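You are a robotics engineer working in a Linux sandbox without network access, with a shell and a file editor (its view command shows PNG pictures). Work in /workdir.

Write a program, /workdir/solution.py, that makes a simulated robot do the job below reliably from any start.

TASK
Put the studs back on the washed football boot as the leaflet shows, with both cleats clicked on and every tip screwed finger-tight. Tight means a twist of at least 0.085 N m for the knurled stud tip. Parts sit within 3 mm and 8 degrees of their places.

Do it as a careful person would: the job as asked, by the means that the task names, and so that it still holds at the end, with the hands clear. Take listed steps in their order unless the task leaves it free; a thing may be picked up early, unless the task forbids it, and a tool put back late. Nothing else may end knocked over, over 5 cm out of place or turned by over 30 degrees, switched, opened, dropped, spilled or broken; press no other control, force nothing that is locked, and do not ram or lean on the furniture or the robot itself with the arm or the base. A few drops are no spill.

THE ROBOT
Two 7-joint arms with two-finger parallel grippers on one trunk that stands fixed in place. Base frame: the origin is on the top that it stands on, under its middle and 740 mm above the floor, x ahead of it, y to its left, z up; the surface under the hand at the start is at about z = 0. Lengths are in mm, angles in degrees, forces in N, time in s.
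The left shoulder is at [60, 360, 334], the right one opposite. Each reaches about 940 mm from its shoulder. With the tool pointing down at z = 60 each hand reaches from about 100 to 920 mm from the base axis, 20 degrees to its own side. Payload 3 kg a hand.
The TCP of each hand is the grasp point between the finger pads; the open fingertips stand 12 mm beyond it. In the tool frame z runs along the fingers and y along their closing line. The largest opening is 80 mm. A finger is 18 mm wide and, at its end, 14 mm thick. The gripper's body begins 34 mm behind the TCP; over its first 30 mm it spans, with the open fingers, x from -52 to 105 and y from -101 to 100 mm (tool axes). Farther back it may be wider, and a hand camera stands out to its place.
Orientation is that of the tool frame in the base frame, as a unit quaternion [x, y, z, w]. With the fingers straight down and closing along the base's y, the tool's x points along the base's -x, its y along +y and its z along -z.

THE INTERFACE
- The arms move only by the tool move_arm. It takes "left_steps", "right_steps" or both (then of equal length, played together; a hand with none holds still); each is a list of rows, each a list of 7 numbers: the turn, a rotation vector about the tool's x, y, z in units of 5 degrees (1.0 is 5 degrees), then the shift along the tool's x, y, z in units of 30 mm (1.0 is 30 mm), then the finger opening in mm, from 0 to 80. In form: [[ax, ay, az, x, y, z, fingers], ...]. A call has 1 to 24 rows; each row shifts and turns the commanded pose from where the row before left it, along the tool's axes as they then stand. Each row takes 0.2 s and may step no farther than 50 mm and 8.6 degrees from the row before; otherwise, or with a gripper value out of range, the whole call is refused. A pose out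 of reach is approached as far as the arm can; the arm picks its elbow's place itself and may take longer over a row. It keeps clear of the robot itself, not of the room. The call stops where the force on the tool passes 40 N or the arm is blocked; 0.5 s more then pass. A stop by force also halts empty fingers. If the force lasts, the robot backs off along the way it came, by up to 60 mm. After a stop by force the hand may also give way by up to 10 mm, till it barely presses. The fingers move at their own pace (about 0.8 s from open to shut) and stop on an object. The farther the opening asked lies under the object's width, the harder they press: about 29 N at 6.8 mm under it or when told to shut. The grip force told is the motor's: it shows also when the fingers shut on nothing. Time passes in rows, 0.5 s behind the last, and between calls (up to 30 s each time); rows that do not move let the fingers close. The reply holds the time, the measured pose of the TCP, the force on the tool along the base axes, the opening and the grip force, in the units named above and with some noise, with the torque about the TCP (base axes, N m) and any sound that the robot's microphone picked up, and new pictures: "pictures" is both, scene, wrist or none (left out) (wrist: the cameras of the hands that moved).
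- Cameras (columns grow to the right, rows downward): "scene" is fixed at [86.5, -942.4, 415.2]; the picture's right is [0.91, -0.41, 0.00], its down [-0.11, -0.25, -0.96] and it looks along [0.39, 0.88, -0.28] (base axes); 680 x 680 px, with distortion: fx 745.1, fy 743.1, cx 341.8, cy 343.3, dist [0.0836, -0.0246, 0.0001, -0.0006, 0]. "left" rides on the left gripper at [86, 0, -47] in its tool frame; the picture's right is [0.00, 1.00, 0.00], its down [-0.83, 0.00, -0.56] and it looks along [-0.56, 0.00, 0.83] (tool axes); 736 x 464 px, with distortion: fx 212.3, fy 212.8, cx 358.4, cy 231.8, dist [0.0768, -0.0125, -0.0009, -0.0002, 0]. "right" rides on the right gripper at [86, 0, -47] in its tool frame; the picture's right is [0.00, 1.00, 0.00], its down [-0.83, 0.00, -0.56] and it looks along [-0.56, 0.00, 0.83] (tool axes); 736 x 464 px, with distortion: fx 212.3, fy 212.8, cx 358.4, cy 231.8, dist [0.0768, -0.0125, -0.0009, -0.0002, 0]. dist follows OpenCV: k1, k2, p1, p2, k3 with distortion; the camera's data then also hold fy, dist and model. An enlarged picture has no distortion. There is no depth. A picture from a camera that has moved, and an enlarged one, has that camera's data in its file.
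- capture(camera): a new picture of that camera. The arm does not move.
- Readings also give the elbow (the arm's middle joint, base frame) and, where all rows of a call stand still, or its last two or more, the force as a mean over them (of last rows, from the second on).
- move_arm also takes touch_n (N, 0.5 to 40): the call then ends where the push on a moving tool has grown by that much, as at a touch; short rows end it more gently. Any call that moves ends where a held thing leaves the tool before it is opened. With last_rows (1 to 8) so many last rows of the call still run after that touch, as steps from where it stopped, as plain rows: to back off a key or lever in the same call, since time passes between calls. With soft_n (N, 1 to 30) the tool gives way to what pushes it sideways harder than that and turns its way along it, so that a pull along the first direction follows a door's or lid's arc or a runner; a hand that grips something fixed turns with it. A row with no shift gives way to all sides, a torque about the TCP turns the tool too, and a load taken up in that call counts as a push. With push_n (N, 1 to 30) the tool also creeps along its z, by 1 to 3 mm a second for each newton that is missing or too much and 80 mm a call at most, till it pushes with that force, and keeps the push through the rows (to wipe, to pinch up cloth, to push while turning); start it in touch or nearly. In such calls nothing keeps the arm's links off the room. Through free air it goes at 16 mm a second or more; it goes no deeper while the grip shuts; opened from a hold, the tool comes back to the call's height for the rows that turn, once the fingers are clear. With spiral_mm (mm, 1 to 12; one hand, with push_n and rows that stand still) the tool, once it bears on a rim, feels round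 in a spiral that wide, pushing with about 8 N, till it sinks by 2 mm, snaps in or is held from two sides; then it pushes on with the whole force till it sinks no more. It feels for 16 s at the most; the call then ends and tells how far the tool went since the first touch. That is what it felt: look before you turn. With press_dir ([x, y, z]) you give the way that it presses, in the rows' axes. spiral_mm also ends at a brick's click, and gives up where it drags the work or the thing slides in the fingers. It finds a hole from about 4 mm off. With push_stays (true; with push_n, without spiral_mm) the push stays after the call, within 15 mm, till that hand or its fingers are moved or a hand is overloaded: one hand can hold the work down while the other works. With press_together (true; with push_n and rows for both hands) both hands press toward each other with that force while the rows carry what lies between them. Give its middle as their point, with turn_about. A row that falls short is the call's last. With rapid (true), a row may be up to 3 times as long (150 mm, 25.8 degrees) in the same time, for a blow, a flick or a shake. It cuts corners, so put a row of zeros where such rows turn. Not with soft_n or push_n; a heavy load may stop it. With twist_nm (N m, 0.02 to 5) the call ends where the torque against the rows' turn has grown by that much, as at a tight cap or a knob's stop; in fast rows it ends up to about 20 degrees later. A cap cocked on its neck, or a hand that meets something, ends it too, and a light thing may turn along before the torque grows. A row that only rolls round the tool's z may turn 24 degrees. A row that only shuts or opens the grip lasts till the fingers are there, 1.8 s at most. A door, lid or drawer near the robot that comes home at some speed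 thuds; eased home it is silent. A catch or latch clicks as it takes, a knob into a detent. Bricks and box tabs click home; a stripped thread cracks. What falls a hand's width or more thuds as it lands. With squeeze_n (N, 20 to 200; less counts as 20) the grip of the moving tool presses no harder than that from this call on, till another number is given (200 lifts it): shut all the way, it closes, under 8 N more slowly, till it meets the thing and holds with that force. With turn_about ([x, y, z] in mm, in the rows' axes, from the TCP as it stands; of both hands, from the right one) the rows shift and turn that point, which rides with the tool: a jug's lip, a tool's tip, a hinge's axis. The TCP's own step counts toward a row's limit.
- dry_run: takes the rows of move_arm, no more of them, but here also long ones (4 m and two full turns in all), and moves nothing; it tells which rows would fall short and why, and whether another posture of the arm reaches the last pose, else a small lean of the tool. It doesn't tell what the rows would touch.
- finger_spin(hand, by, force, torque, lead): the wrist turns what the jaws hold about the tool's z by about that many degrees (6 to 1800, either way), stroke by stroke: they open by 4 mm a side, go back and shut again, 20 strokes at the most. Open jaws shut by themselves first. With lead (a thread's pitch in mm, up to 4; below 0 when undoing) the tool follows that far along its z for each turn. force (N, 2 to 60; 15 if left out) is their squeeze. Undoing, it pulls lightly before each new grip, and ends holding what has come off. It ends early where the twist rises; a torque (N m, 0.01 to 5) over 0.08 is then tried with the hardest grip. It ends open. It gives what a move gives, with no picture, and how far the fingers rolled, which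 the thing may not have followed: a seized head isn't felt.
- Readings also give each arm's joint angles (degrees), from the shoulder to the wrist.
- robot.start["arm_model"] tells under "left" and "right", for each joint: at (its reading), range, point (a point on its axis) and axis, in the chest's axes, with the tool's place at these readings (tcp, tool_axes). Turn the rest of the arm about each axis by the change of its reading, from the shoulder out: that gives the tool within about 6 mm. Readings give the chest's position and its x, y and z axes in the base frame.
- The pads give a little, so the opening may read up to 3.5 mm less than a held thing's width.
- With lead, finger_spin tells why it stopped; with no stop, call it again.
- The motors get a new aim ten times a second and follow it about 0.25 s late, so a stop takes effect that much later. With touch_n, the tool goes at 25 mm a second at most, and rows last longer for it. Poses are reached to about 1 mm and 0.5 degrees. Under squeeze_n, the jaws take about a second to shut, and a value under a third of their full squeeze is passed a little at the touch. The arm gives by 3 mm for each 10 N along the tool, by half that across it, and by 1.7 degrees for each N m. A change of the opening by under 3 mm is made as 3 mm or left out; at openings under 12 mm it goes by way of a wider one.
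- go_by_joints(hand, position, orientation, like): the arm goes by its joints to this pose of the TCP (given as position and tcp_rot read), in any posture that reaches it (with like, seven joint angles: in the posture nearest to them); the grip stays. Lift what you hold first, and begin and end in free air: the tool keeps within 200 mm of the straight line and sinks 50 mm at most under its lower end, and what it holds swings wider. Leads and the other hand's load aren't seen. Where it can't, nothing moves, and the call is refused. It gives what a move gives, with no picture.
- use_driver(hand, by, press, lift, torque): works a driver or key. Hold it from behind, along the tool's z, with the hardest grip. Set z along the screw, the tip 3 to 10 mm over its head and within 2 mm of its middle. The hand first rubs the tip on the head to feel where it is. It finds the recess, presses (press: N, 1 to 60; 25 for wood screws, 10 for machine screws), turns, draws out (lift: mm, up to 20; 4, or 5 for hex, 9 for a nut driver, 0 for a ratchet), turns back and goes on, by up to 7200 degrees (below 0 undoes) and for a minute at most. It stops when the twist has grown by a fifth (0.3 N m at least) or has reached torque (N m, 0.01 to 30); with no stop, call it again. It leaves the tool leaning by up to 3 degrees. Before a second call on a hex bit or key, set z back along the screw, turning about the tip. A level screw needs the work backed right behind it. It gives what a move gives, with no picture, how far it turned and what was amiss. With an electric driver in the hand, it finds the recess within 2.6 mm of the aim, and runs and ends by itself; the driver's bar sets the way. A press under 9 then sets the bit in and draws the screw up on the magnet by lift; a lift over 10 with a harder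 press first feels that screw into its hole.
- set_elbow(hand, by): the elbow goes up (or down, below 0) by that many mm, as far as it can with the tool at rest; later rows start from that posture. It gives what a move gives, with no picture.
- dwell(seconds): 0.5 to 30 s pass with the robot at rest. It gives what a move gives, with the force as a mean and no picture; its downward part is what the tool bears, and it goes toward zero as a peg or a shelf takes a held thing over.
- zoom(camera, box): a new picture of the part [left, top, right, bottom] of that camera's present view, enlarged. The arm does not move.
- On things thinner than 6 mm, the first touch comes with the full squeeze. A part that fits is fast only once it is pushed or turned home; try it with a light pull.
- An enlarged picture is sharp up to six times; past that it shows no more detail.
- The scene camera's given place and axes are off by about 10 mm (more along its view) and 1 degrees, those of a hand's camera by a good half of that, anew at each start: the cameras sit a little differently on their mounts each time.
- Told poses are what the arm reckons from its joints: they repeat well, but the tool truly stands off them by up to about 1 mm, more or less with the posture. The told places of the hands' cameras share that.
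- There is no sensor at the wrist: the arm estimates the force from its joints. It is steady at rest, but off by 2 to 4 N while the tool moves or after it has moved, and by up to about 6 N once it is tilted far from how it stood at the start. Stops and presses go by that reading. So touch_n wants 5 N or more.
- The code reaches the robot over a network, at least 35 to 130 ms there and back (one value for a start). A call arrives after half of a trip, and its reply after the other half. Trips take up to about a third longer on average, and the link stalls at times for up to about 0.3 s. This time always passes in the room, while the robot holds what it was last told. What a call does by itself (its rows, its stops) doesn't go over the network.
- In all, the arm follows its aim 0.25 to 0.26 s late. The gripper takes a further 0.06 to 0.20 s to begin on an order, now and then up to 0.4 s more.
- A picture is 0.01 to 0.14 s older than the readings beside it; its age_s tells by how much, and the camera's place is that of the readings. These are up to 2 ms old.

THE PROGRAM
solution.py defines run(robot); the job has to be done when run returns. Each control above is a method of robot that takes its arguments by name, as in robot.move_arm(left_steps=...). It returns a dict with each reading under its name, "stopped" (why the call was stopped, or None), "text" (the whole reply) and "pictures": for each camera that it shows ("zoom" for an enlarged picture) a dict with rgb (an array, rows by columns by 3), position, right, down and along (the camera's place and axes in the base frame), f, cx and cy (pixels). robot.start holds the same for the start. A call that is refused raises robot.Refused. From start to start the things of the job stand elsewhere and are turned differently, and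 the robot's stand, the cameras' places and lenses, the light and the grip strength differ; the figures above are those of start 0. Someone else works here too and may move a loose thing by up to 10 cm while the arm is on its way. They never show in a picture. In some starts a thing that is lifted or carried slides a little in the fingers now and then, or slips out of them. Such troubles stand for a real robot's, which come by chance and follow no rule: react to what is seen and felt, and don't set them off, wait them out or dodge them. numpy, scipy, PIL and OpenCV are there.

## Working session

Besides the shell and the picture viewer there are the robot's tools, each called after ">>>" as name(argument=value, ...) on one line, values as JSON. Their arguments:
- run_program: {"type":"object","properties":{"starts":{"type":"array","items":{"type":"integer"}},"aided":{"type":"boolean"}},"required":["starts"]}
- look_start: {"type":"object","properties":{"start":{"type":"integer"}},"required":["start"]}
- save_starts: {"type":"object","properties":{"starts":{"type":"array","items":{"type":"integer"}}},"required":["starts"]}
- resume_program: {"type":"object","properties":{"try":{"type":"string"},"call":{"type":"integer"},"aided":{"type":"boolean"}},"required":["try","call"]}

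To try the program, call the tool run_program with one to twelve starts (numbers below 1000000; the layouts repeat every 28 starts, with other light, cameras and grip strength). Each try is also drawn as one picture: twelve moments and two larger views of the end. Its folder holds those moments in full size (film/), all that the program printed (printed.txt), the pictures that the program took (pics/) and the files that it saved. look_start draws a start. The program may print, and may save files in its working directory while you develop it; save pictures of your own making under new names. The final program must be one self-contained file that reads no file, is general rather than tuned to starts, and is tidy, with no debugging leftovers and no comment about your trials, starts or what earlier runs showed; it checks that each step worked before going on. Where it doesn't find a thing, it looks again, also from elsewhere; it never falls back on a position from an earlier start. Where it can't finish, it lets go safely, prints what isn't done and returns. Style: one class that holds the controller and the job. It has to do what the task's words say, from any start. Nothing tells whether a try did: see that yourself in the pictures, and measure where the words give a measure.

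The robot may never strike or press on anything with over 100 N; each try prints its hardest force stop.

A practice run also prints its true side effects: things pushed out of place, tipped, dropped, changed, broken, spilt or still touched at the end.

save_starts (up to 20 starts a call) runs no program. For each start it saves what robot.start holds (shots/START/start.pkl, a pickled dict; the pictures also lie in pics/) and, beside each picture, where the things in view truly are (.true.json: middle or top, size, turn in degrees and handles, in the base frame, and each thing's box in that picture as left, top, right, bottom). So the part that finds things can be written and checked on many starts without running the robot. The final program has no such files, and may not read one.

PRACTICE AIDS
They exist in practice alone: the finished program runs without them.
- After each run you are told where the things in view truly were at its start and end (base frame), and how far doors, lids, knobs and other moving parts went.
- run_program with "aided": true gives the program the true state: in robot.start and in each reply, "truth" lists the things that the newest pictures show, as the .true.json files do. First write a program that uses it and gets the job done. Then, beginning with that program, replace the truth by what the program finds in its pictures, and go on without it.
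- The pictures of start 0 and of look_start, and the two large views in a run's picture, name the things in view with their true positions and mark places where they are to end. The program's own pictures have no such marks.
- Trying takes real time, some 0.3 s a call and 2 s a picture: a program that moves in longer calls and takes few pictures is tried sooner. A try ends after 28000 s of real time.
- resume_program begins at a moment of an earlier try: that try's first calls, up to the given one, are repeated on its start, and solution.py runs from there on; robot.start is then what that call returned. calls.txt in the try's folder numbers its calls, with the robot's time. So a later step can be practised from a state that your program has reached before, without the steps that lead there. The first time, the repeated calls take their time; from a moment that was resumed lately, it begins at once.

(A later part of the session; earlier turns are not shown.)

```bash
cd /workdir && sed -n 1400,1914p job.py
```

```text
    def grips(self, part, tilts, only_roomy=False, anyhow=False):
        """Plans to grip a part: the roomy ones, by how nearly upright they hold it, and then the cramped ones.

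        A lying part is taken across its axis, unless it may be taken anyhow.
        """
        if self.tilt_of(part) % 180 and not anyhow:
            heading = np.degrees(np.arctan2(*part["axis"][1::-1]))
            groups = [[(yaw, tilt, 0, np.clip(-tilt / 6, -2, 2), 9)]
                      for yaw in (heading, heading + 180) for tilt in tilts]
        else:
            groups = [[(yaw, tilt, 0, aside, 9) for yaw in range(0, 360, 8) for aside in (-5, 5)] for tilt in tilts]
            groups = [[(yaw, 0, 0, 0, 0) for yaw in range(0, 360, 8)]] * (self.tilt_of(part) == 0) + groups
        groups.sort(key=lambda group: abs(self.lean_of({"axis": part["axis"] @ self.attitude(*group[0][:2])})))
        cramped = []
        for group in groups:
            ways = [self.grip_way(part, grip) for grip in group]
            plans = sorted(filter(None, (self.best_plan(hand, ways) for hand in self.sole)), key=COST)
            yield from (plan for plan in plans if plan["cost"] < ROOMY)
            cramped += [plan for plan in plans if plan["cost"] >= ROOMY]
        if not only_roomy:
            seeds = {}
            rated = [self.polished(part, grip, 1) for group in groups for grip in group]
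            for _, grip in sorted(rated, key=itemgetter(0)):
                seeds.setdefault((grip[0] // 24, grip[1] // 16), grip)
            rated = sorted((self.polished(part, seed, 200) for seed in list(seeds.values())[:16]), key=itemgetter(0))
            cramped += self.veering_plans(part, [grip for _, grip in rated])
            if not cramped:
                best = [self.polished(part, grip, 300)[1] for _, grip in rated[:3]]
                turned = [grip + [turn, 0, 0, 0, 0] for grip in best for turn in range(-24, 25, 3)]
                cramped = self.veering_plans(part, turned)
            yield from sorted(cramped, key=COST)

    def veering_plans(self, part, grips):
        """Each hand's best plan for each of these grips, with a way out that may veer."""
        ways = ([self.grip_way(part, grip, veer) for veer in VEERS] for grip in grips)
        return list(filter(None, (self.best_plan(hand, group) for group in ways for hand in self.sole)))

    def straight_grip(self, part, hands):
        """The best plan to grip an upright part from straight above with room to spare, or None."""
        ways = [self.grip_way(part, (yaw, 0, 0, 0, 0)) for yaw in range(0, 360, 12)] * (self.tilt_of(part) == 0)
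        ways = [way for way in ways if way and way["cost"] < ROOMY]
        plan = min(filter(None, (self.best_plan(hand, ways) for hand in hands)), key=COST, default=None)
        return plan if plan and plan["cost"] < ROOMY + 1 else None

    def free_spots(self, spare):
        """Places with room to set a part down: on the table, the roomiest first, and then on the block."""
        spots = self.level_grid([400, self.boot[1], 5], (240, 480), 40).reshape(-1, 3)
        room = np.minimum.reduce([self.room_distance(spots + 90 * UP) - 25, self.room_distance(spots),
                                  1.5 * self.low_distance(spots, spare), self.base_room(spots) - 50])
        stretch = np.max([np.linalg.norm((spots - self.shoulder[hand])[:, :2], axis=1) for hand in HANDS], axis=0)
        order = np.argsort(stretch / 5 - np.minimum(room, 110))
        spots = list(spots[order][room[order] > 50][::2][:24])
        if "block" in self.boards:
            rim = np.array([[x, y, 45] for x in (-64, -25, 25, 64) for y in (-38, 0, 38) if abs(x) == 64 or y])
            spots += [spot for spot in self.placed(rim, self.boards["block"])
                      if all(np.linalg.norm((spot - part["at"])[:2]) > 30 for part in self.loose)]
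        return spots

    def releases(self, hand, held, tilts, spare, every=False):
        """Plans to set a held part down with the tool at these tilts: the best one for each spot, or every one.

        The tool stays above a floor that keeps the fingertips off the ground.
        """
        for tilt, spot in itertools.product(tilts, self.free_spots(spare)):
            ways = []
            for yaw in range(0, 360, 20):
                axes = self.attitude(yaw, tilt)
                part = self.resting(held["kind"], spot, axes @ held["axis"])
                place = part["at"] - axes @ held["at"]
                floor = self.ground(spot) + self.pad_depth(axes, 0) + 1.7
                place[2] = max(place[2], floor)
                way = self.way_in(place, axes, SHAPES[held["kind"]]["width"] + 8, spare)
                rests = min(SHAPES[held["kind"]]["tilts"], key=lambda tilt: abs(tilt - self.tilt_of(part)))
                axis = self.turn(2, np.degrees(np.arctan2(*part["axis"][1::-1]))) @ self.turn(1, rests) @ UP
                rested = {**self.resting(held["kind"], spot, axis), "merit": SURE}
                ways.append(way and {**way, "floor": floor, "part": rested})
                if place[2] + (self.shell @ axes[2]).min() < 2.5:
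                    break
            plans = (self.best_plan(hand, group) for group in (np.c_[ways] if every else [ways]))
            yield from (plan for plan in plans if plan and plan["cost"] < 6)

    def plan_standing(self, hand, held, hands, spare):
        """A plan to stand a held part up where one of the hands can grip it from straight above, or None."""
        lean = self.lean_of(held)
        key = hand, held["kind"], round(lean), round(held["at"][0]), tuple(hands)
        if key not in self.memo and abs(held["axis"][1]) < 0.5:
            slacks = np.array([0] if abs(lean) < 28 else [0, 3, 6] if held["kind"] == "tip" else [0, 9, 18, 27, 33])
            tilts = [tilt for tilt in lean - np.sign(lean) * slacks if -52 < tilt < 62]
            plans = self.releases(hand, held, tilts, spare)
            self.memo[key] = next((plan for plan in plans if self.straight_grip(plan["part"], hands)), None)
        return self.memo.get(key)

    def plan_lying(self, hand, held, spare):
        """A plan to lay a held part down where a slanted grip can stand it up next, or None."""
        lean = self.lean_of(held)
        tilt = np.clip(lean - np.copysign(90, lean), -28, 44)
        for plan in itertools.islice(self.releases(hand, held, [tilt], spare, every=True), 80):
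            if self.tilt_of(plan["part"]) > 90 or any(
                    self.plan_standing(grip["hand"], grip["held"], HANDS, spare)
                    for grip in self.grips(plan["part"], (50, 47, 44, -30), only_roomy=True)):
                return plan
        return None

    def plan_fetch(self, parts, hands):
        """The plan for a straight grip on one of the parts, else for one that leads to it, else for any, or None."""
        self.memo = {}
        for part in parts:
            plan = self.straight_grip(part, hands)
            if plan:
                return plan
        for standing, part in itertools.product((True, False), parts):
            for plan in itertools.islice(self.grips(part, TILTS), None if standing else 12):
                if (self.plan_standing(plan["hand"], plan["held"], HANDS if self.tilt_of(part) else hands, part["at"])
                        if standing else self.plan_lying(plan["hand"], plan["held"], part["at"])):
                    return plan
                if standing and self.tilt_of(part) > 150:
                    break
        anyhow = (plan for part in parts if self.tilt_of(part) for plan in self.grips(part, TILTS, anyhow=True))
        return next(anyhow, None)

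    def choose(self, kind, hands):
        """The plan for the next grip toward a part of this kind. It looks around if there is none.

        Any part that lies on the sole or in a cramped place comes first, since every stud takes more of the room.
        A part at which three tries have failed comes last. If none is found, it may be on its seat already, or have
        passed for another kind of which there is one too many: the least clear of those is moved, to be seen anew.
        """
        def stubborn(part):
            return sum(np.linalg.norm(plan["places"][0] - part["at"]) < 25 for plan in self.failed) >= 3

        for _ in itertools.chain([None], self.look_around()):
            wanted = [part for part in self.loose if part["kind"] in dict(self.pending()) and part["merit"] == SURE]
            urgent = [part for part in wanted
                      if part["at"][2] > SOLE or not any(self.grips(part, TILTS, only_roomy=True))]
            kindred = [part for part in self.loose if part["kind"] == kind]
            for parts, last in ((urgent, False), (kindred, False), (kindred, True)):
                plan = self.plan_fetch([part for part in parts if stubborn(part) == last], hands)
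                if plan:
                    return plan
        self.blanks = []
        self.begun.add((kind, *self.pending()[0][1]))
        surplus = Counter(part["kind"] for part in self.loose) - Counter(kind for kind, _ in self.pending())
        suspects = [part for part in self.loose if part["kind"] in surplus and "evidence" in part]
        plan = self.plan_fetch(sorted(suspects, key=itemgetter("evidence"))[:1], HANDS)
        if plan is None:
            raise Trouble(f"no {NAMES[kind]} is to be found within reach")
        return plan

    def pick(self, plan):
        """Grips a part after a close look. Tells the plan as it went, or None if the look showed something else."""
        hand, listed = plan["hand"], plan["part"]
        self.fingers(hand, plan["opening"])
        self.enter(plan)
        part = self.examine(hand, listed)
        if part and self.alike(part, listed):
            swing = np.angle(complex(*part["axis"][:2]) * complex(*listed["axis"][:2]).conjugate(), deg=True)
            turns = [swing] if self.tilt_of(part) % 180 else (0, -2, 2, -4, 4)
            ways = [self.grip_way(part, plan["grip"] + [turn, 0, 0, 0, 0], plan["veer"]) for turn in turns]
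            plan = self.best_plan(hand, ways) or (plan if np.linalg.norm(part["at"] - listed["at"]) < 1.2 else None)
        else:
            plan = None
        if plan is None:
            self.leave(hand)
            if part is None:
                self.survey([listed["at"]])
            return None
        self.advance(plan, 1)
        self.descend(hand, plan["places"][0], (7, 5, 3.2, 1.6, 0))
        if (abs(self.pose(hand)[0] - plan["places"][0]) > [2.5, 2.5, 1.5]).any():
            raise Trouble(f"the fingers met something beside the {NAMES[part['kind']]}")
        width = self.fingers(hand, 0)
        if width < EMPTY or self.tilt_of(part) == 0 and abs(width - SHAPES[part["kind"]]["width"] - 0.3) > 1.8:
            self.fingers(hand, plan["opening"])
            raise Trouble(f"the fingers missed the {NAMES[part['kind']]}")
        self.loose = [known for known in self.loose if known is not part]
        self.held[hand] = self.between_pads(part, *self.pose(hand))
        self.leave(hand)
        return plan

    def check_grip(self, hand):
        """Looks at the part in the fingers and notes how it sits there."""
        place, axes = self.pose(hand)
        part = self.in_room(self.held[hand], place, axes)
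        jaws = place, axes, self.state[f"{hand}_width"]
        picture = self.cut_out(self.zoom(hand, part["at"], 14), part["at"], 18, 9)
        guesses = [{**part, "axis": Rotation.from_rotvec(swing * axes[:, 1], degrees=True).apply(part["axis"])}
                   for swing in (0, -10, 10, -20, 20, -35, 35)]
        guesses = self.search(picture, guesses, 6, jaws, axes[:, :2].T * [[1], [0.15]])
        part = max((self.refine(picture, guess, (axes * [3, 0.6, 0.3]).T, axes[:, 1], jaws) for guess in guesses[:3]),
                   key=itemgetter("fit"))
        self.held[hand] = self.in_tool(part, place, axes)
        return self.held[hand]

    def put_aside(self, hand, hands):
        """Sets the held part down where it can be gripped better."""
        held = self.check_grip(hand)
        self.memo = {}
        plan = (self.plan_standing(hand, held, hands, None) or self.plan_standing(hand, held, HANDS, None)
                or self.plan_lying(hand, held, None) or next(self.releases(hand, held, [0], None), None))
        if plan is None:
            raise Trouble(f"there is no room to set the {NAMES[held['kind']]} down")
        self.enter(plan)
        self.advance(plan, 1)
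        self.feel_down(hand, max(plan["places"][0][2] - 1.5, plan["floor"]))
        self.held[hand] = None
        self.fingers(hand, plan["opening"])
        self.loose.insert(0, plan["part"])
        self.leave(hand)

    def fetch(self, kind, hands):
        """Gets a part of this kind upright into one of the hands, and tells which."""
        for _ in range(16):
            plan = self.pick(self.choose(kind, hands))
            if plan and plan["part"]["kind"] == kind and not plan["grip"][1:].any() and plan["hand"] in hands:
                return plan["hand"]
            if plan:
                self.put_aside(plan["hand"], hands)
        raise Trouble(f"no {NAMES[kind]} could be gripped upright")

    # ------------------------------------------------------------------ the work on the sole

    def plan_seat(self, hand, kind, seat, yaws=range(0, 360, 15)):
        """The plan to come straight down on a seat with room to roll the wrist, for a tip by a long stroke, or None."""
        places = self.on_sole(hand, seat) + np.outer([12, 20, 30, 42, 58, 72], UP)
        inward = self.unit(self.placed(np.array([0, -20, 0]), self.boot) - places[0] * [1, 1, 0])
        rolls = np.arange(-10, 241, 10) if kind == "tip" else np.arange(-30, 31, 15)
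        low, high = self.limits[hand][6]
        idle = self.parked(self.other(hand), places[0])
        plans = []
        for yaw in yaws:
            way = {"places": places, "axes": self.attitude(yaw), "room": places[:, 2] - 190, "cost": 0}
            plan = self.reach(hand, way)
            if plan is None:
                continue
            rolled = plan["inmost"] + np.outer(rolls, np.eye(7)[6] * MIRROR[hand])
            _, _, tcp, axes = self.links(hand, rolled)
            free = ((self.arm_clearance(hand, rolled, idle) > 5) & (self.hand_clearance(tcp + 25 * UP, axes[6], 24) > 1)
                    & (rolled[:, 6] > low + 15) & (rolled[:, 6] < high - 15))
            stroke = np.r_[-99, rolls][np.argmin(np.r_[free, False])]
            if stroke >= (60 if kind == "tip" else 30):
                awkward = (240 - stroke) / 40 if kind == "tip" else -0.5 * inward @ plan["axes"][:, 0]
                plans.append({**plan, "stroke": stroke - 10, "cost": plan["cost"] + awkward})
        return min(plans, key=COST, default=None)

    def open_bushes(self, seat):
        """The bushes without a tip, the nearest to a seat first."""
        bushes = BUSHES[np.linalg.norm(BUSHES - seat, axis=1).argsort(kind="stable")]
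        return bushes[[self.done.get(tuple(bush)) != "tip" for bush in bushes]]

    def sight_bushes(self, hand, bushes):
        """Finds the boot anew by these open bushes, and tells whether enough of them showed."""
        picture = self.zoom(hand, self.on_sole(hand, bushes), 20)
        collared = {step[1:] for step in self.begun}
        rings = [(bush, *self.bush_ring(picture, self.on_sole(hand, bush), 9, tuple(bush) in collared))
                 for bush in bushes]
        pairs = np.array([(self.on_sole(hand, bush), ring) for bush, ring, quality in rings if quality > 0.5])
        if len(pairs) < (len(bushes) + 1) // 2:
            return False
        expected, seen = (pairs @ [1, 1j, 0]).T
        spin = np.exp(1j * np.angle(np.vdot(expected - expected.mean(), seen) + 1))
        for sole in [self.boot, *self.sole.values()]:
            middle = (complex(*sole[:2]) - expected.mean()) * spin + seen.mean()
            sole[:3] = middle.real, middle.imag, sole[2] + np.angle(spin, deg=True)
        return True

    def sight_seat(self, hand, seat):
        """Tells where a seat is, from a look at it or, for a peg, at the bushes around it. Its collar has to show."""
        bushes = self.open_bushes(seat)
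        self.adrift = not self.sight_bushes(hand, bushes[:1 if (bushes[0] == seat).all() else 4])
        if tuple(seat) in self.done and (self.adrift or not self.collar_shows(hand, self.done[tuple(seat)], seat)):
            raise Trouble(f"the {NAMES[self.done.pop(tuple(seat))]} does not show on its bush")
        if self.adrift:
            raise Trouble("the bushes are not where they were")
        return self.on_sole(hand, seat)

    def collar_shows(self, hand, kind, seat):
        """Looks whether a collar sits squarely on this bush."""
        middle = self.on_sole(hand, seat) + (TOPS[kind] - 1 - SHAPES[kind]["profile"][:, 1].max()) * UP
        collar, = self.search(self.zoom(hand, middle, 20), [{"kind": kind, "at": middle, "axis": UP}], 2.0)
        return collar["fit"] > 0.52

    def sunk(self, hand, seat):
        """How far the held part's foot is under the top of its seat."""
        foot = self.underside(self.in_room(self.held[hand], *self.pose(hand))) - self.sole[hand][3]
        return seat[2] + RIM * (self.held[hand]["kind"] != "cleat") - foot

    def offer(self, hand, seat):
        """Lowers the held part onto its seat till it touches.

        Unless the part has slid, the look before the grip tells best where it sits across the pads.
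        """
        plan, gripped = self.inside[hand], self.held[hand]
        kind, seen = gripped["kind"], self.check_grip(hand)
        sight = seen["at"] - self.lens[hand]["position"]
        change = seen["at"] - gripped["at"]
        slide = change - sight * change[2] / sight[2]
        if (seen["fit"] < 0.35 or min(abs(change[0]), abs(slide[0])) > (2.2 if kind == "tip" else 3.0)
                or abs(self.lean_of(seen)) > 7 or abs(self.state[f"{hand}_width"] - SHAPES[kind]["width"]) > 0.9):
            raise Trouble(f"the {NAMES[kind]} has shifted in the fingers")
        self.held[hand] = {**gripped, "at": gripped["at"] + slide * [0.25, 1, 0]}
        place = self.sight_seat(hand, seat) - plan["axes"] @ self.held[hand]["at"]
        place[2] = self.pose(hand)[0][2] + self.sunk(hand, seat)
        self.glide(hand, place + 18 * UP, plan["axes"])
        self.begun.add((kind, *seat))
        self.descend(hand, place, (13, 9, 5.5, 3))
        for _ in range(3):
            if self.sunk(hand, seat) < 0:
                self.feel_down(hand, place[2] - 10)

    def press(self, hand, force, rolls=(0,) * 6):
        """Pushes along the tool with a steady force while it rolls by these steps."""
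        rows = [[0, 0, roll / 5, 0, 0, 0, self.opening[hand]] for roll in rolls]
        self.call("move_arm", **{f"{hand}_steps": rows}, push_n=force)

    def wriggle(self, hand, seat, depth):
        """Twists the held part to and fro under a light push till it has slid so deep onto its seat."""
        for _ in range(4):
            if self.sunk(hand, seat) < depth:
                self.press(hand, 8, WRIGGLE)
        if self.sunk(hand, seat) < depth:
            raise Trouble(f"the {NAMES[self.held[hand]['kind']]} does not go onto its seat")

    def let_go(self, hand):
        """Opens the fingers around a part on the sole."""
        self.ease(hand)
        held, self.held[hand] = self.held[hand], None
        self.fingers(hand, SHAPES[held["kind"]]["width"] + 7)

    def click_on(self, hand, seat):
        """Stands the held cleat on its peg and presses it home."""
        self.snapped = False
        self.offer(hand, seat)
        self.wriggle(hand, seat, 1.8)
        self.let_go(hand)
        self.excess(hand, "cleat", seat)
        self.press_home(hand)

    def press_home(self, hand):
        """Presses on the cleat under the shut fingertips, harder each time, till it snaps."""
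        for force in (10, 14, 18, 22, 26, 30, 30):
            if not self.snapped:
                self.press(hand, force)
        self.ease(hand)
        if not self.snapped:
            raise Trouble("the cleat does not snap on")

    def slip_on(self, hand, seat):
        """Slips the held collar over its bush."""
        self.offer(hand, seat)
        self.wriggle(hand, seat, 2.8)
        self.let_go(hand)

    def roll(self, hand, angle, lead=0.0):
        """Rolls the tool about its own axis while it follows a thread of this pitch."""
        count = int(abs(angle) / 23) + 1
        row = [0, 0, angle / count / 5, 0, 0, lead * angle / count / 360 / 30, self.opening[hand]]
        if self.call("move_arm", **{f"{hand}_steps": [row] * count})["stopped"]:
            raise Trouble(f"the {hand} wrist was stopped in its turn")

    def screw_in(self, hand, seat):
        """Starts the held tip in its bush, runs it most of the way down in long strokes, and tightens it."""
        plan = self.inside[hand]
        self.offer(hand, seat)
        if self.sunk(hand, seat) < -2.2:
            raise Trouble("the tip does not reach its bush")
        self.held[hand] = None
        self.glide(hand, self.pose(hand)[0] - UP)
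        strokes = int(np.ceil(900 / plan["stroke"]))
        for stroke in range(1, strokes + 1):
            self.roll(hand, 900 / strokes, PITCH)
            level = self.on_sole(hand, seat)[2] + RIM + 19.3 - PITCH * 2.5 * stroke / strokes
            place = np.r_[self.pose(hand)[0][:2], level]
            self.fingers(hand, 19)
            self.roll(hand, -900 / strokes)
            self.settle(hand, place, plan["axes"])
            if stroke < strokes and abs(self.fingers(hand, 0) - SHAPES["tip"]["width"]) > 2:
                raise Trouble("the tip does not stand in its bush")
        self.tighten(hand)

    def tighten(self, hand):
        """Turns the tip between the fingers on till the wrist feels the twist."""
        self.opening[hand] = 21.0
        for twist in TWISTS[:1] * 4 + TWISTS[1:]:
            reply = self.call("finger_spin", hand=hand, by=400, force=60, torque=twist, lead=PITCH)
            if "rose to the torque" in (reply["stopped"] or ""):
                return
        raise Trouble("the tip does not get tight")

    def excess(self, hand, kind, seat):
        """Feels with shut fingertips how far the top of what is on a seat stands above where it should."""
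        level = self.on_sole(hand, seat)[2] + TOPS[kind] + FINGERTIP
        self.glide(hand, np.r_[self.pose(hand)[0][:2], level + 9])
        self.fingers(hand, 0)
        self.feel_down(hand, level - 4)
        return self.pose(hand)[0][2] - level

    def pinch(self, hand, kind, seat):
        """Centres a collar that lies askew on its bush, across and along the boot, and eases it down."""
        for yaw in self.boot[2] + np.array([90, 0]):
            plan = self.plan_seat(hand, kind, seat, (yaw, yaw + 180))
            if plan:
                self.leave(hand)
                self.fingers(hand, 40 if kind == "white" else 34)
                self.enter(plan)
                self.descend(hand, plan["places"][0], (20, 12, 7, 3, 0))
                self.fingers(hand, 18)
                self.fingers(hand, 26)
        self.excess(hand, kind, seat)
        self.press(hand, 8, WRIGGLE)
        self.ease(hand)

    def make_good(self, hand, kind, seat):
        """Tells whether an earlier attempt has left its part on the seat; if so, it drives the part home.

        It goes by feel. A collar feels the same beside its bush as on it, so that also has to be seen.
        """
        self.fingers(hand, 0)
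        self.enter(self.plan_seat(hand, kind, seat))
        if len(self.open_bushes(seat)) > 2:
            self.sight_bushes(hand, self.open_bushes(seat)[1:5])
        excess = self.excess(hand, kind, seat)
        for _ in range(3):
            if kind in COLLARS and excess > SEATED:
                self.pinch(hand, kind, seat)
                excess = self.excess(hand, kind, seat)
        there = excess > -SEATED
        if there and kind in COLLARS:
            self.glide(hand, self.inside[hand]["places"][4])
            there = self.sight_bushes(hand, seat[None]) and self.collar_shows(hand, kind, seat)
        if not there:
            self.begun.remove((kind, *seat))
            self.leave(hand)
            self.survey([self.on_sole(hand, seat)])
            return False
        if kind == "cleat":
            self.press_home(hand)
        if kind == "tip":
            self.glide(hand, self.pose(hand)[0] + 3 * UP)
            self.fingers(hand, 21)
            self.descend(hand, self.on_sole(hand, seat) + (RIM + 16.3 + excess) * UP, (8, 5, 2.5, 0))
            self.tighten(hand)
        return True

    def next_step(self):
        """Puts the next part on its seat and checks that it is home."""
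        kind, seat = self.pending()[0]
        plans = {hand: self.plan_seat(hand, kind, seat) for hand in self.sole}
        hands = sorted(filter(plans.get, plans), key=lambda hand: plans[hand]["cost"])
        if not hands:
            raise Trouble(f"no hand reaches the seat of the {NAMES[kind]}")
        hand = hands[0]
        if (kind, *seat) not in self.begun or not self.make_good(hand, kind, seat):
            hand = self.fetch(kind, hands)
            self.enter(self.plan_seat(hand, kind, seat))
            {"cleat": self.click_on, "tip": self.screw_in}.get(kind, self.slip_on)(hand, seat)
        if abs(self.excess(hand, kind, seat)) > SEATED:
            raise Trouble(f"the {NAMES[kind]} is not home")
        self.done[tuple(seat)], self.underway = kind, None
        self.leave(hand)

    def pending(self):
        """The leaflet's steps that are still to be done."""
        return [(kind, seat) for kind, seat in STEPS if self.done.get(tuple(seat)) not in (kind, "tip")]

    def recover(self):
        """Gets both hands out and empty after a step that did not work, and looks for what has moved or fallen."""
        self.failed += filter(None, [self.underway])
        self.underway = None
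        for hand in HANDS:
            if not self.held[hand] and not self.opening[hand] and self.state[f"{hand}_width"] > EMPTY:
                self.fingers(hand, 21)
            self.leave(hand)
        if self.adrift:
            self.find_boot_again()
        for hand in filter(self.held.get, HANDS):
            self.put_aside(hand, HANDS)
        while self.lost:
            self.survey([self.lost.pop()])

    def persist(self, step, *arguments):
        """Does a step, and tries again from free air when it does not work."""
        for tries_left in range(7, -1, -1):
            try:
                self.recover()
                return step(*arguments)
            except (Trouble, self.robot.Refused) as trouble:
                if not tries_left:
                    raise Trouble(trouble) from None
                print(f"Trying again: {trouble}")

    def withdraw(self):
        """Takes both arms clear of the work."""
        for hand in HANDS:
            self.park(hand, AFAR)

    def run(self):
        """Does the whole job and tells what is left undone."""
        try:
            for hand in HANDS:
                self.persist(self.get_bearings, hand)
            self.persist(self.take_stock)
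            while self.pending():
                self.persist(self.next_step)
        except Trouble as trouble:
            print(f"Giving up: {trouble}")
        try:
            self.persist(self.withdraw)
        except Trouble as trouble:
            print(f"The arms stay where they are: {trouble}")
        undone = ", ".join(NAMES[kind] for kind, _ in self.pending())
        print(f"Not fitted: {undone}" if undone else "All studs are on the boot.")


def run(robot):
    BootJob(robot).run()
```

```bash
cd /workdir && cat runs/056_start234/printed.txt | head -30; echo; cat runs/056_start242/printed.txt | head -30; wc -l runs/056_start234/calls.txt runs/056_start242/calls.txt; grep -n -i "stop" runs/056_start234/calls.txt | head -20; ls runs/056_start234 | head; head -3 runs/056_start234/calls.txt
```

```text
Trying again: the tip does not stand in its bush
Trying again: no tip is to be found within reach
Trying again: no tip is to be found within reach
Trying again: no tip is to be found within reach
Trying again: no tip is to be found within reach
Trying again: no tip is to be found within reach
Trying again: no tip is to be found within reach
Trying again: no tip is to be found within reach
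Giving up: no tip is to be found within reach
Not fitted: tip

Trying again: the fingers missed the tip
Trying again: the tip slipped out of the fingers
Trying again: the tip slipped out of the fingers
Trying again: no tip is to be found within reach
Trying again: no tip is to be found within reach
Trying again: no tip is to be found within reach
Trying again: no tip is to be found within reach
Trying again: no tip is to be found within reach
Trying again: no tip is to be found within reach
Trying again: no tip is to be found within reach
Giving up: no tip is to be found within reach
Not fitted: tip
  3637 runs/056_start234/calls.txt
  3120 runs/056_start242/calls.txt
  6757 total
calls.txt
film
film.png
pics
printed.txt
solution.py
1 3.0 s go_by_joints
2 5.2 s go_by_joints
3 6.7 s go_by_joints
```

```bash
cd /workdir; cat dbg.py; cat mk.sh; cat mont2.py
```

```text
# ---- development only ----
import pickle, time, traceback, functools
np.set_printoptions(suppress=True, precision=1, linewidth=200)
def short(v):
        if 'door' in v: return f"<{v['hand'][0]} {np.round(v.get('grip', [])).astype(int)} c{v['cost']:.1f} {short(v['part']) if 'part' in v else ''}>"
        if 'kind' in v: return f"({v['kind']} {v['at']} {np.round(v['axis'], 2).tolist() if abs(v['axis'][2]) < .9995 else ''} {v.get('fit', v.get('merit', 0)):.2f})"
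        if 'clock' in v: return str(v['stopped'])
        return str({k: short(x) for k, x in v.items()})
    if isinstance(v, (float, np.floating)): return f'{v:.1f}'
    if isinstance(v, (list, tuple)): return ' '.join(map(short, v))
    return str(v)
LOG = open('log.txt', 'w', buffering=1)
class Dev(BootJob):
    depth = 0
    def log(self, *a): print(f"{self.state['clock']:.0f}", ' ' * self.depth, *a, file=LOG)
    def call(self, control, **kw):
        j7 = self.joints(kw['hand'])[6] if 'hand' in kw else 0
        r = super().call(control, **kw); self.ncall = getattr(self, 'ncall', 0) + 1
        heard = [l for l in r['text'].split('\n') if l.startswith('heard')]
        if heard or r['stopped'] and 'as much as was asked' not in r['stopped'] or control == 'finger_spin' or 'spiral_mm' in kw:
            self.log('!', control, heard, str(r['stopped'])[:110], *([r.get('fingers rolled'), r.get('strokes'), j7, r[kw['hand'] + '_joint angles'][6]] if control == 'finger_spin' else []))
        return r
    def photograph(self, hand, box=None):
        p = super().photograph(hand, box); self.last = p; return p
    def true_near(self, hand, at):
        if 'truth' not in self.robot.start: return ''
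        T = [t for t in self.robot.capture(camera=hand)['truth'] if t['size'][0] < 30]
        if not T: return 'T none'
        t = min(T, key=lambda t: np.linalg.norm(np.array(t['centre']) - at))
        return f"T {t['name'][:5]}{np.array(t['centre']) - at}/{t['tilt']}"
    def tiles(self, spot):
        r = super().tiles(spot)
        if r and 'truth' in self.robot.start:
            self.T = getattr(self, 'T', {})
            for t in self.robot.start['truth'] + self.robot.capture(camera=r[0]['hand'])['truth']: self.T[t['name'], tuple(t['centre'])] = t
        return r
    def choose(self, kind, hands):
        if not self.done and not hasattr(self, 'first'):
            self.first = 1; pickle.dump({**self.snapshot(), 'truth': list(getattr(self, 'T', {}).values())}, open('s00.pkl', 'wb'))
        return super().choose(kind, hands)
    def keep(self, name, **kw):
        self.nkeep = getattr(self, 'nkeep', 0) + 1
        pickle.dump({**self.last, 'rgb': self.last['rgb'].astype('f2'), **kw}, open(f'k{self.nkeep:03d}_{name}.pkl', 'wb'))
    def snapshot(self):
        return {k: getattr(self, k) for k in ('opening', 'mount', 'lens', 'tint', 'sole', 'boot', 'leaflet', 'boards', 'loose', 'done', 'held', 'inside', 'blanks', 'lost', 'failed', 'begun')}
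def traced(name, extra=None):
    def method(self, *a, **kw):
        self.depth += 1; t0 = time.process_time()
        try: r = getattr(BootJob, name)(self, *a, **kw)
        except Exception as e:
            self.depth -= 1; self.log(name, 'RAISED', repr(e)[:150], hs(self, a, 0) if a and isinstance(a[0], str) and a[0] in HANDS else ''); raise
        self.depth -= 1; dt = time.process_time() - t0
        self.log(name, short([x for x in a if not isinstance(x, dict)])[:60].replace('\n', ''), '->', short(r), extra(self, a, r) if extra else '', f'cpu{dt:.0f}' if dt > 5 else '')
        return r
    setattr(Dev, name, method)
def hs(j, a, r):
    h = a[0]; return f"p{np.array(j.state[h + '_position'])} F{np.array(j.state[h + '_ft_force'])} w{j.state[h + '_width']} g{j.state[h + '_grasp_force']}"
def kept(name):
    def f(j, a, r):
        j.keep(name, result=r, args=a, mount=j.mount, pose=j.pose(a[0]), width=j.state[a[0] + '_width'], boards=j.boards, sole=j.sole); return f"k{j.nkeep} w{j.state[a[0] + '_width']} " + (
            j.true_near(a[0], (r or a[1])['at']) if name == 'examine' else j.true_near(a[0], j.in_room(r, *j.pose(a[0]))['at']) if name == 'check_grip' else '')
    return f
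traced('get_bearings', lambda j, a, r: f"mount{np.round(j.mount[a[0]], 2).tolist()} sole{j.sole[a[0]]} leaf{j.leaflet}")
traced('survey', lambda j, a, r: f"{short(j.boards)} " + ' '.join(f"{p['kind'][0]}{p['at'][:2].round().astype(int)}{p['merit']:.1f}" for p in j.loose))
for n in ('excess', 'make_good', 'find_boot_again', 'collar_shows', 'pinch', 'reseat', 'sight_bushes'): traced(n)
def plan_fetch(self, parts, hands):
    t0 = time.process_time(); r = BootJob.plan_fetch(self, parts, hands); dt = time.process_time() - t0
    if parts: self.log('plan_fetch', len(parts), short(r), f'cpu{dt:.0f}' if dt > 5 else '')
    return r
Dev.plan_fetch = plan_fetch
def descend(self, hand, place, heights):
    BootJob.descend(self, hand, place, heights); self.log('  descend', (self.pose(hand)[0] - place) @ self.pose(hand)[1], 'STOP' if self.state['stopped'] else '')
Dev.descend = descend
traced('put_aside', lambda j, a, r: short(j.underway) + j.true_near(a[0], j.underway['part']['at']))
for n in ('examine', 'check_grip', 'sight_seat'): traced(n, kept(n))
for n in ('offer', 'wriggle', 'click_on', 'screw_in'): traced(n, lambda j, a, r: hs(j, a, r) + (f' sunk{j.sunk(*a[:2]):.1f} held{j.held[a[0]]["at"]}' if j.held[a[0]] else ''))
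def quiet(name):
    def method(self, *a, **kw):
        try: return getattr(BootJob, name)(self, *a, **kw)
        except Exception as e:
            h = a[0]['hand'] if isinstance(a[0], dict) else a[0]
            self.log(name, 'RAISED', repr(e)[:150], hs(self, [h], 0), self.joints(h)); raise
    setattr(Dev, name, method)
for n in ('pick', 'travel', 'leave'): quiet(n)
def snap(j, a, r):
    pickle.dump(j.snapshot(), open(f"s{sum(1 + (k == 'tip') for k in j.done.values()):02d}.pkl", 'wb')); return f"DONE boot{j.boot}"
traced('next_step', snap)
def resumed(robot, run, start, snap):
    class Fake: pass
    f = Fake(); f.start = pickle.load(open(f'/workdir/shots/{start}/start.pkl', 'rb')) if start < 28 else pickle.load(open(f'/workdir/runs/{run}_start{start}/start.pkl', 'rb'))
    j = Dev(f); j.robot = robot; j.state = robot.start
    for k, v in pickle.load(open(f'/workdir/runs/{run}_start{start}/s{snap:02d}.pkl', 'rb')).items():
        if k != 'truth': setattr(j, k, v)
    j.first = 1
    return j
def run(robot):
    pickle.dump(robot.start, open('start.pkl', 'wb'))
    j = Dev(robot)
    try: j.run()
    except Exception: traceback.print_exc(limit=-3)
    print('clock', j.state['clock'], 'done', sum(1 + (k == 'tip') for k in j.done.values()))
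#!/bin/bash
cat job.py dbg.py $1 > solution.py
import sys, cv2, numpy as np, glob
out, run, cols = sys.argv[1:4]; cols=int(cols); ims=[]
W=1400//cols; H=int(W*461/736)
for n in sys.argv[4:]:
    f=glob.glob(f'runs/{run}/pics/{int(n):03d}_*.png')[0]
    im=cv2.resize(cv2.imread(f),(W,H),interpolation=cv2.INTER_AREA); cv2.putText(im,n,(5,18),0,0.6,(0,255,255),1); ims.append(im)
while len(ims)%cols: ims.append(ims[0]*0)
cv2.imwrite(out,np.vstack([np.hstack(ims[i:i+cols]) for i in range(0,len(ims),cols)]))
```

```bash
cd /workdir && python3 - <<'E'
import json,glob
for run in ('056_start234',):
    L=open(f'runs/{run}/calls.txt').read().splitlines()
    n=0; out=[]
    for l in L:
        if 'zoom' in l or 'capture' in l:
            n+=1; l+=f' pic{n}'
        if 498<=n<=508: out.append(l)
    print(len(out)); print(' | '.join(out))
E
ls runs/056_start234/pics | sed -n '1,8p'
```

```text
29
2123 3638.1 s zoom pic498 | 2124 3640.3 s go_by_joints | 2125 3641.3 s dwell | 2126 3641.4 s zoom pic499 | 2127 3643.2 s go_by_joints | 2128 3644.3 s go_by_joints | 2129 3645.3 s dwell | 2130 3645.3 s zoom pic500 | 2131 3648.9 s go_by_joints | 2132 3651.5 s go_by_joints | 2133 3652.6 s dwell | 2134 3652.6 s zoom pic501 | 2135 3652.6 s zoom pic502 | 2136 3652.7 s zoom pic503 | 2137 3652.8 s zoom pic504 | 2138 3655.3 s go_by_joints | 2139 3658.0 s go_by_joints | 2140 3659.8 s go_by_joints | 2141 3661.4 s go_by_joints | 2142 3662.5 s dwell | 2143 3662.5 s zoom pic505 | 2144 3662.6 s zoom pic506 | 2145 3662.7 s zoom pic507 | 2146 3662.7 s zoom pic508 | 2147 3665.2 s go_by_joints | 2148 3666.9 s go_by_joints | 2149 3668.9 s go_by_joints | 2150 3670.6 s go_by_joints | 2151 3671.7 s dwell
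000_left.json
000_left.png
000_right.json
000_right.png
000_scene.json
000_scene.png
006_left.json
006_left.png
```

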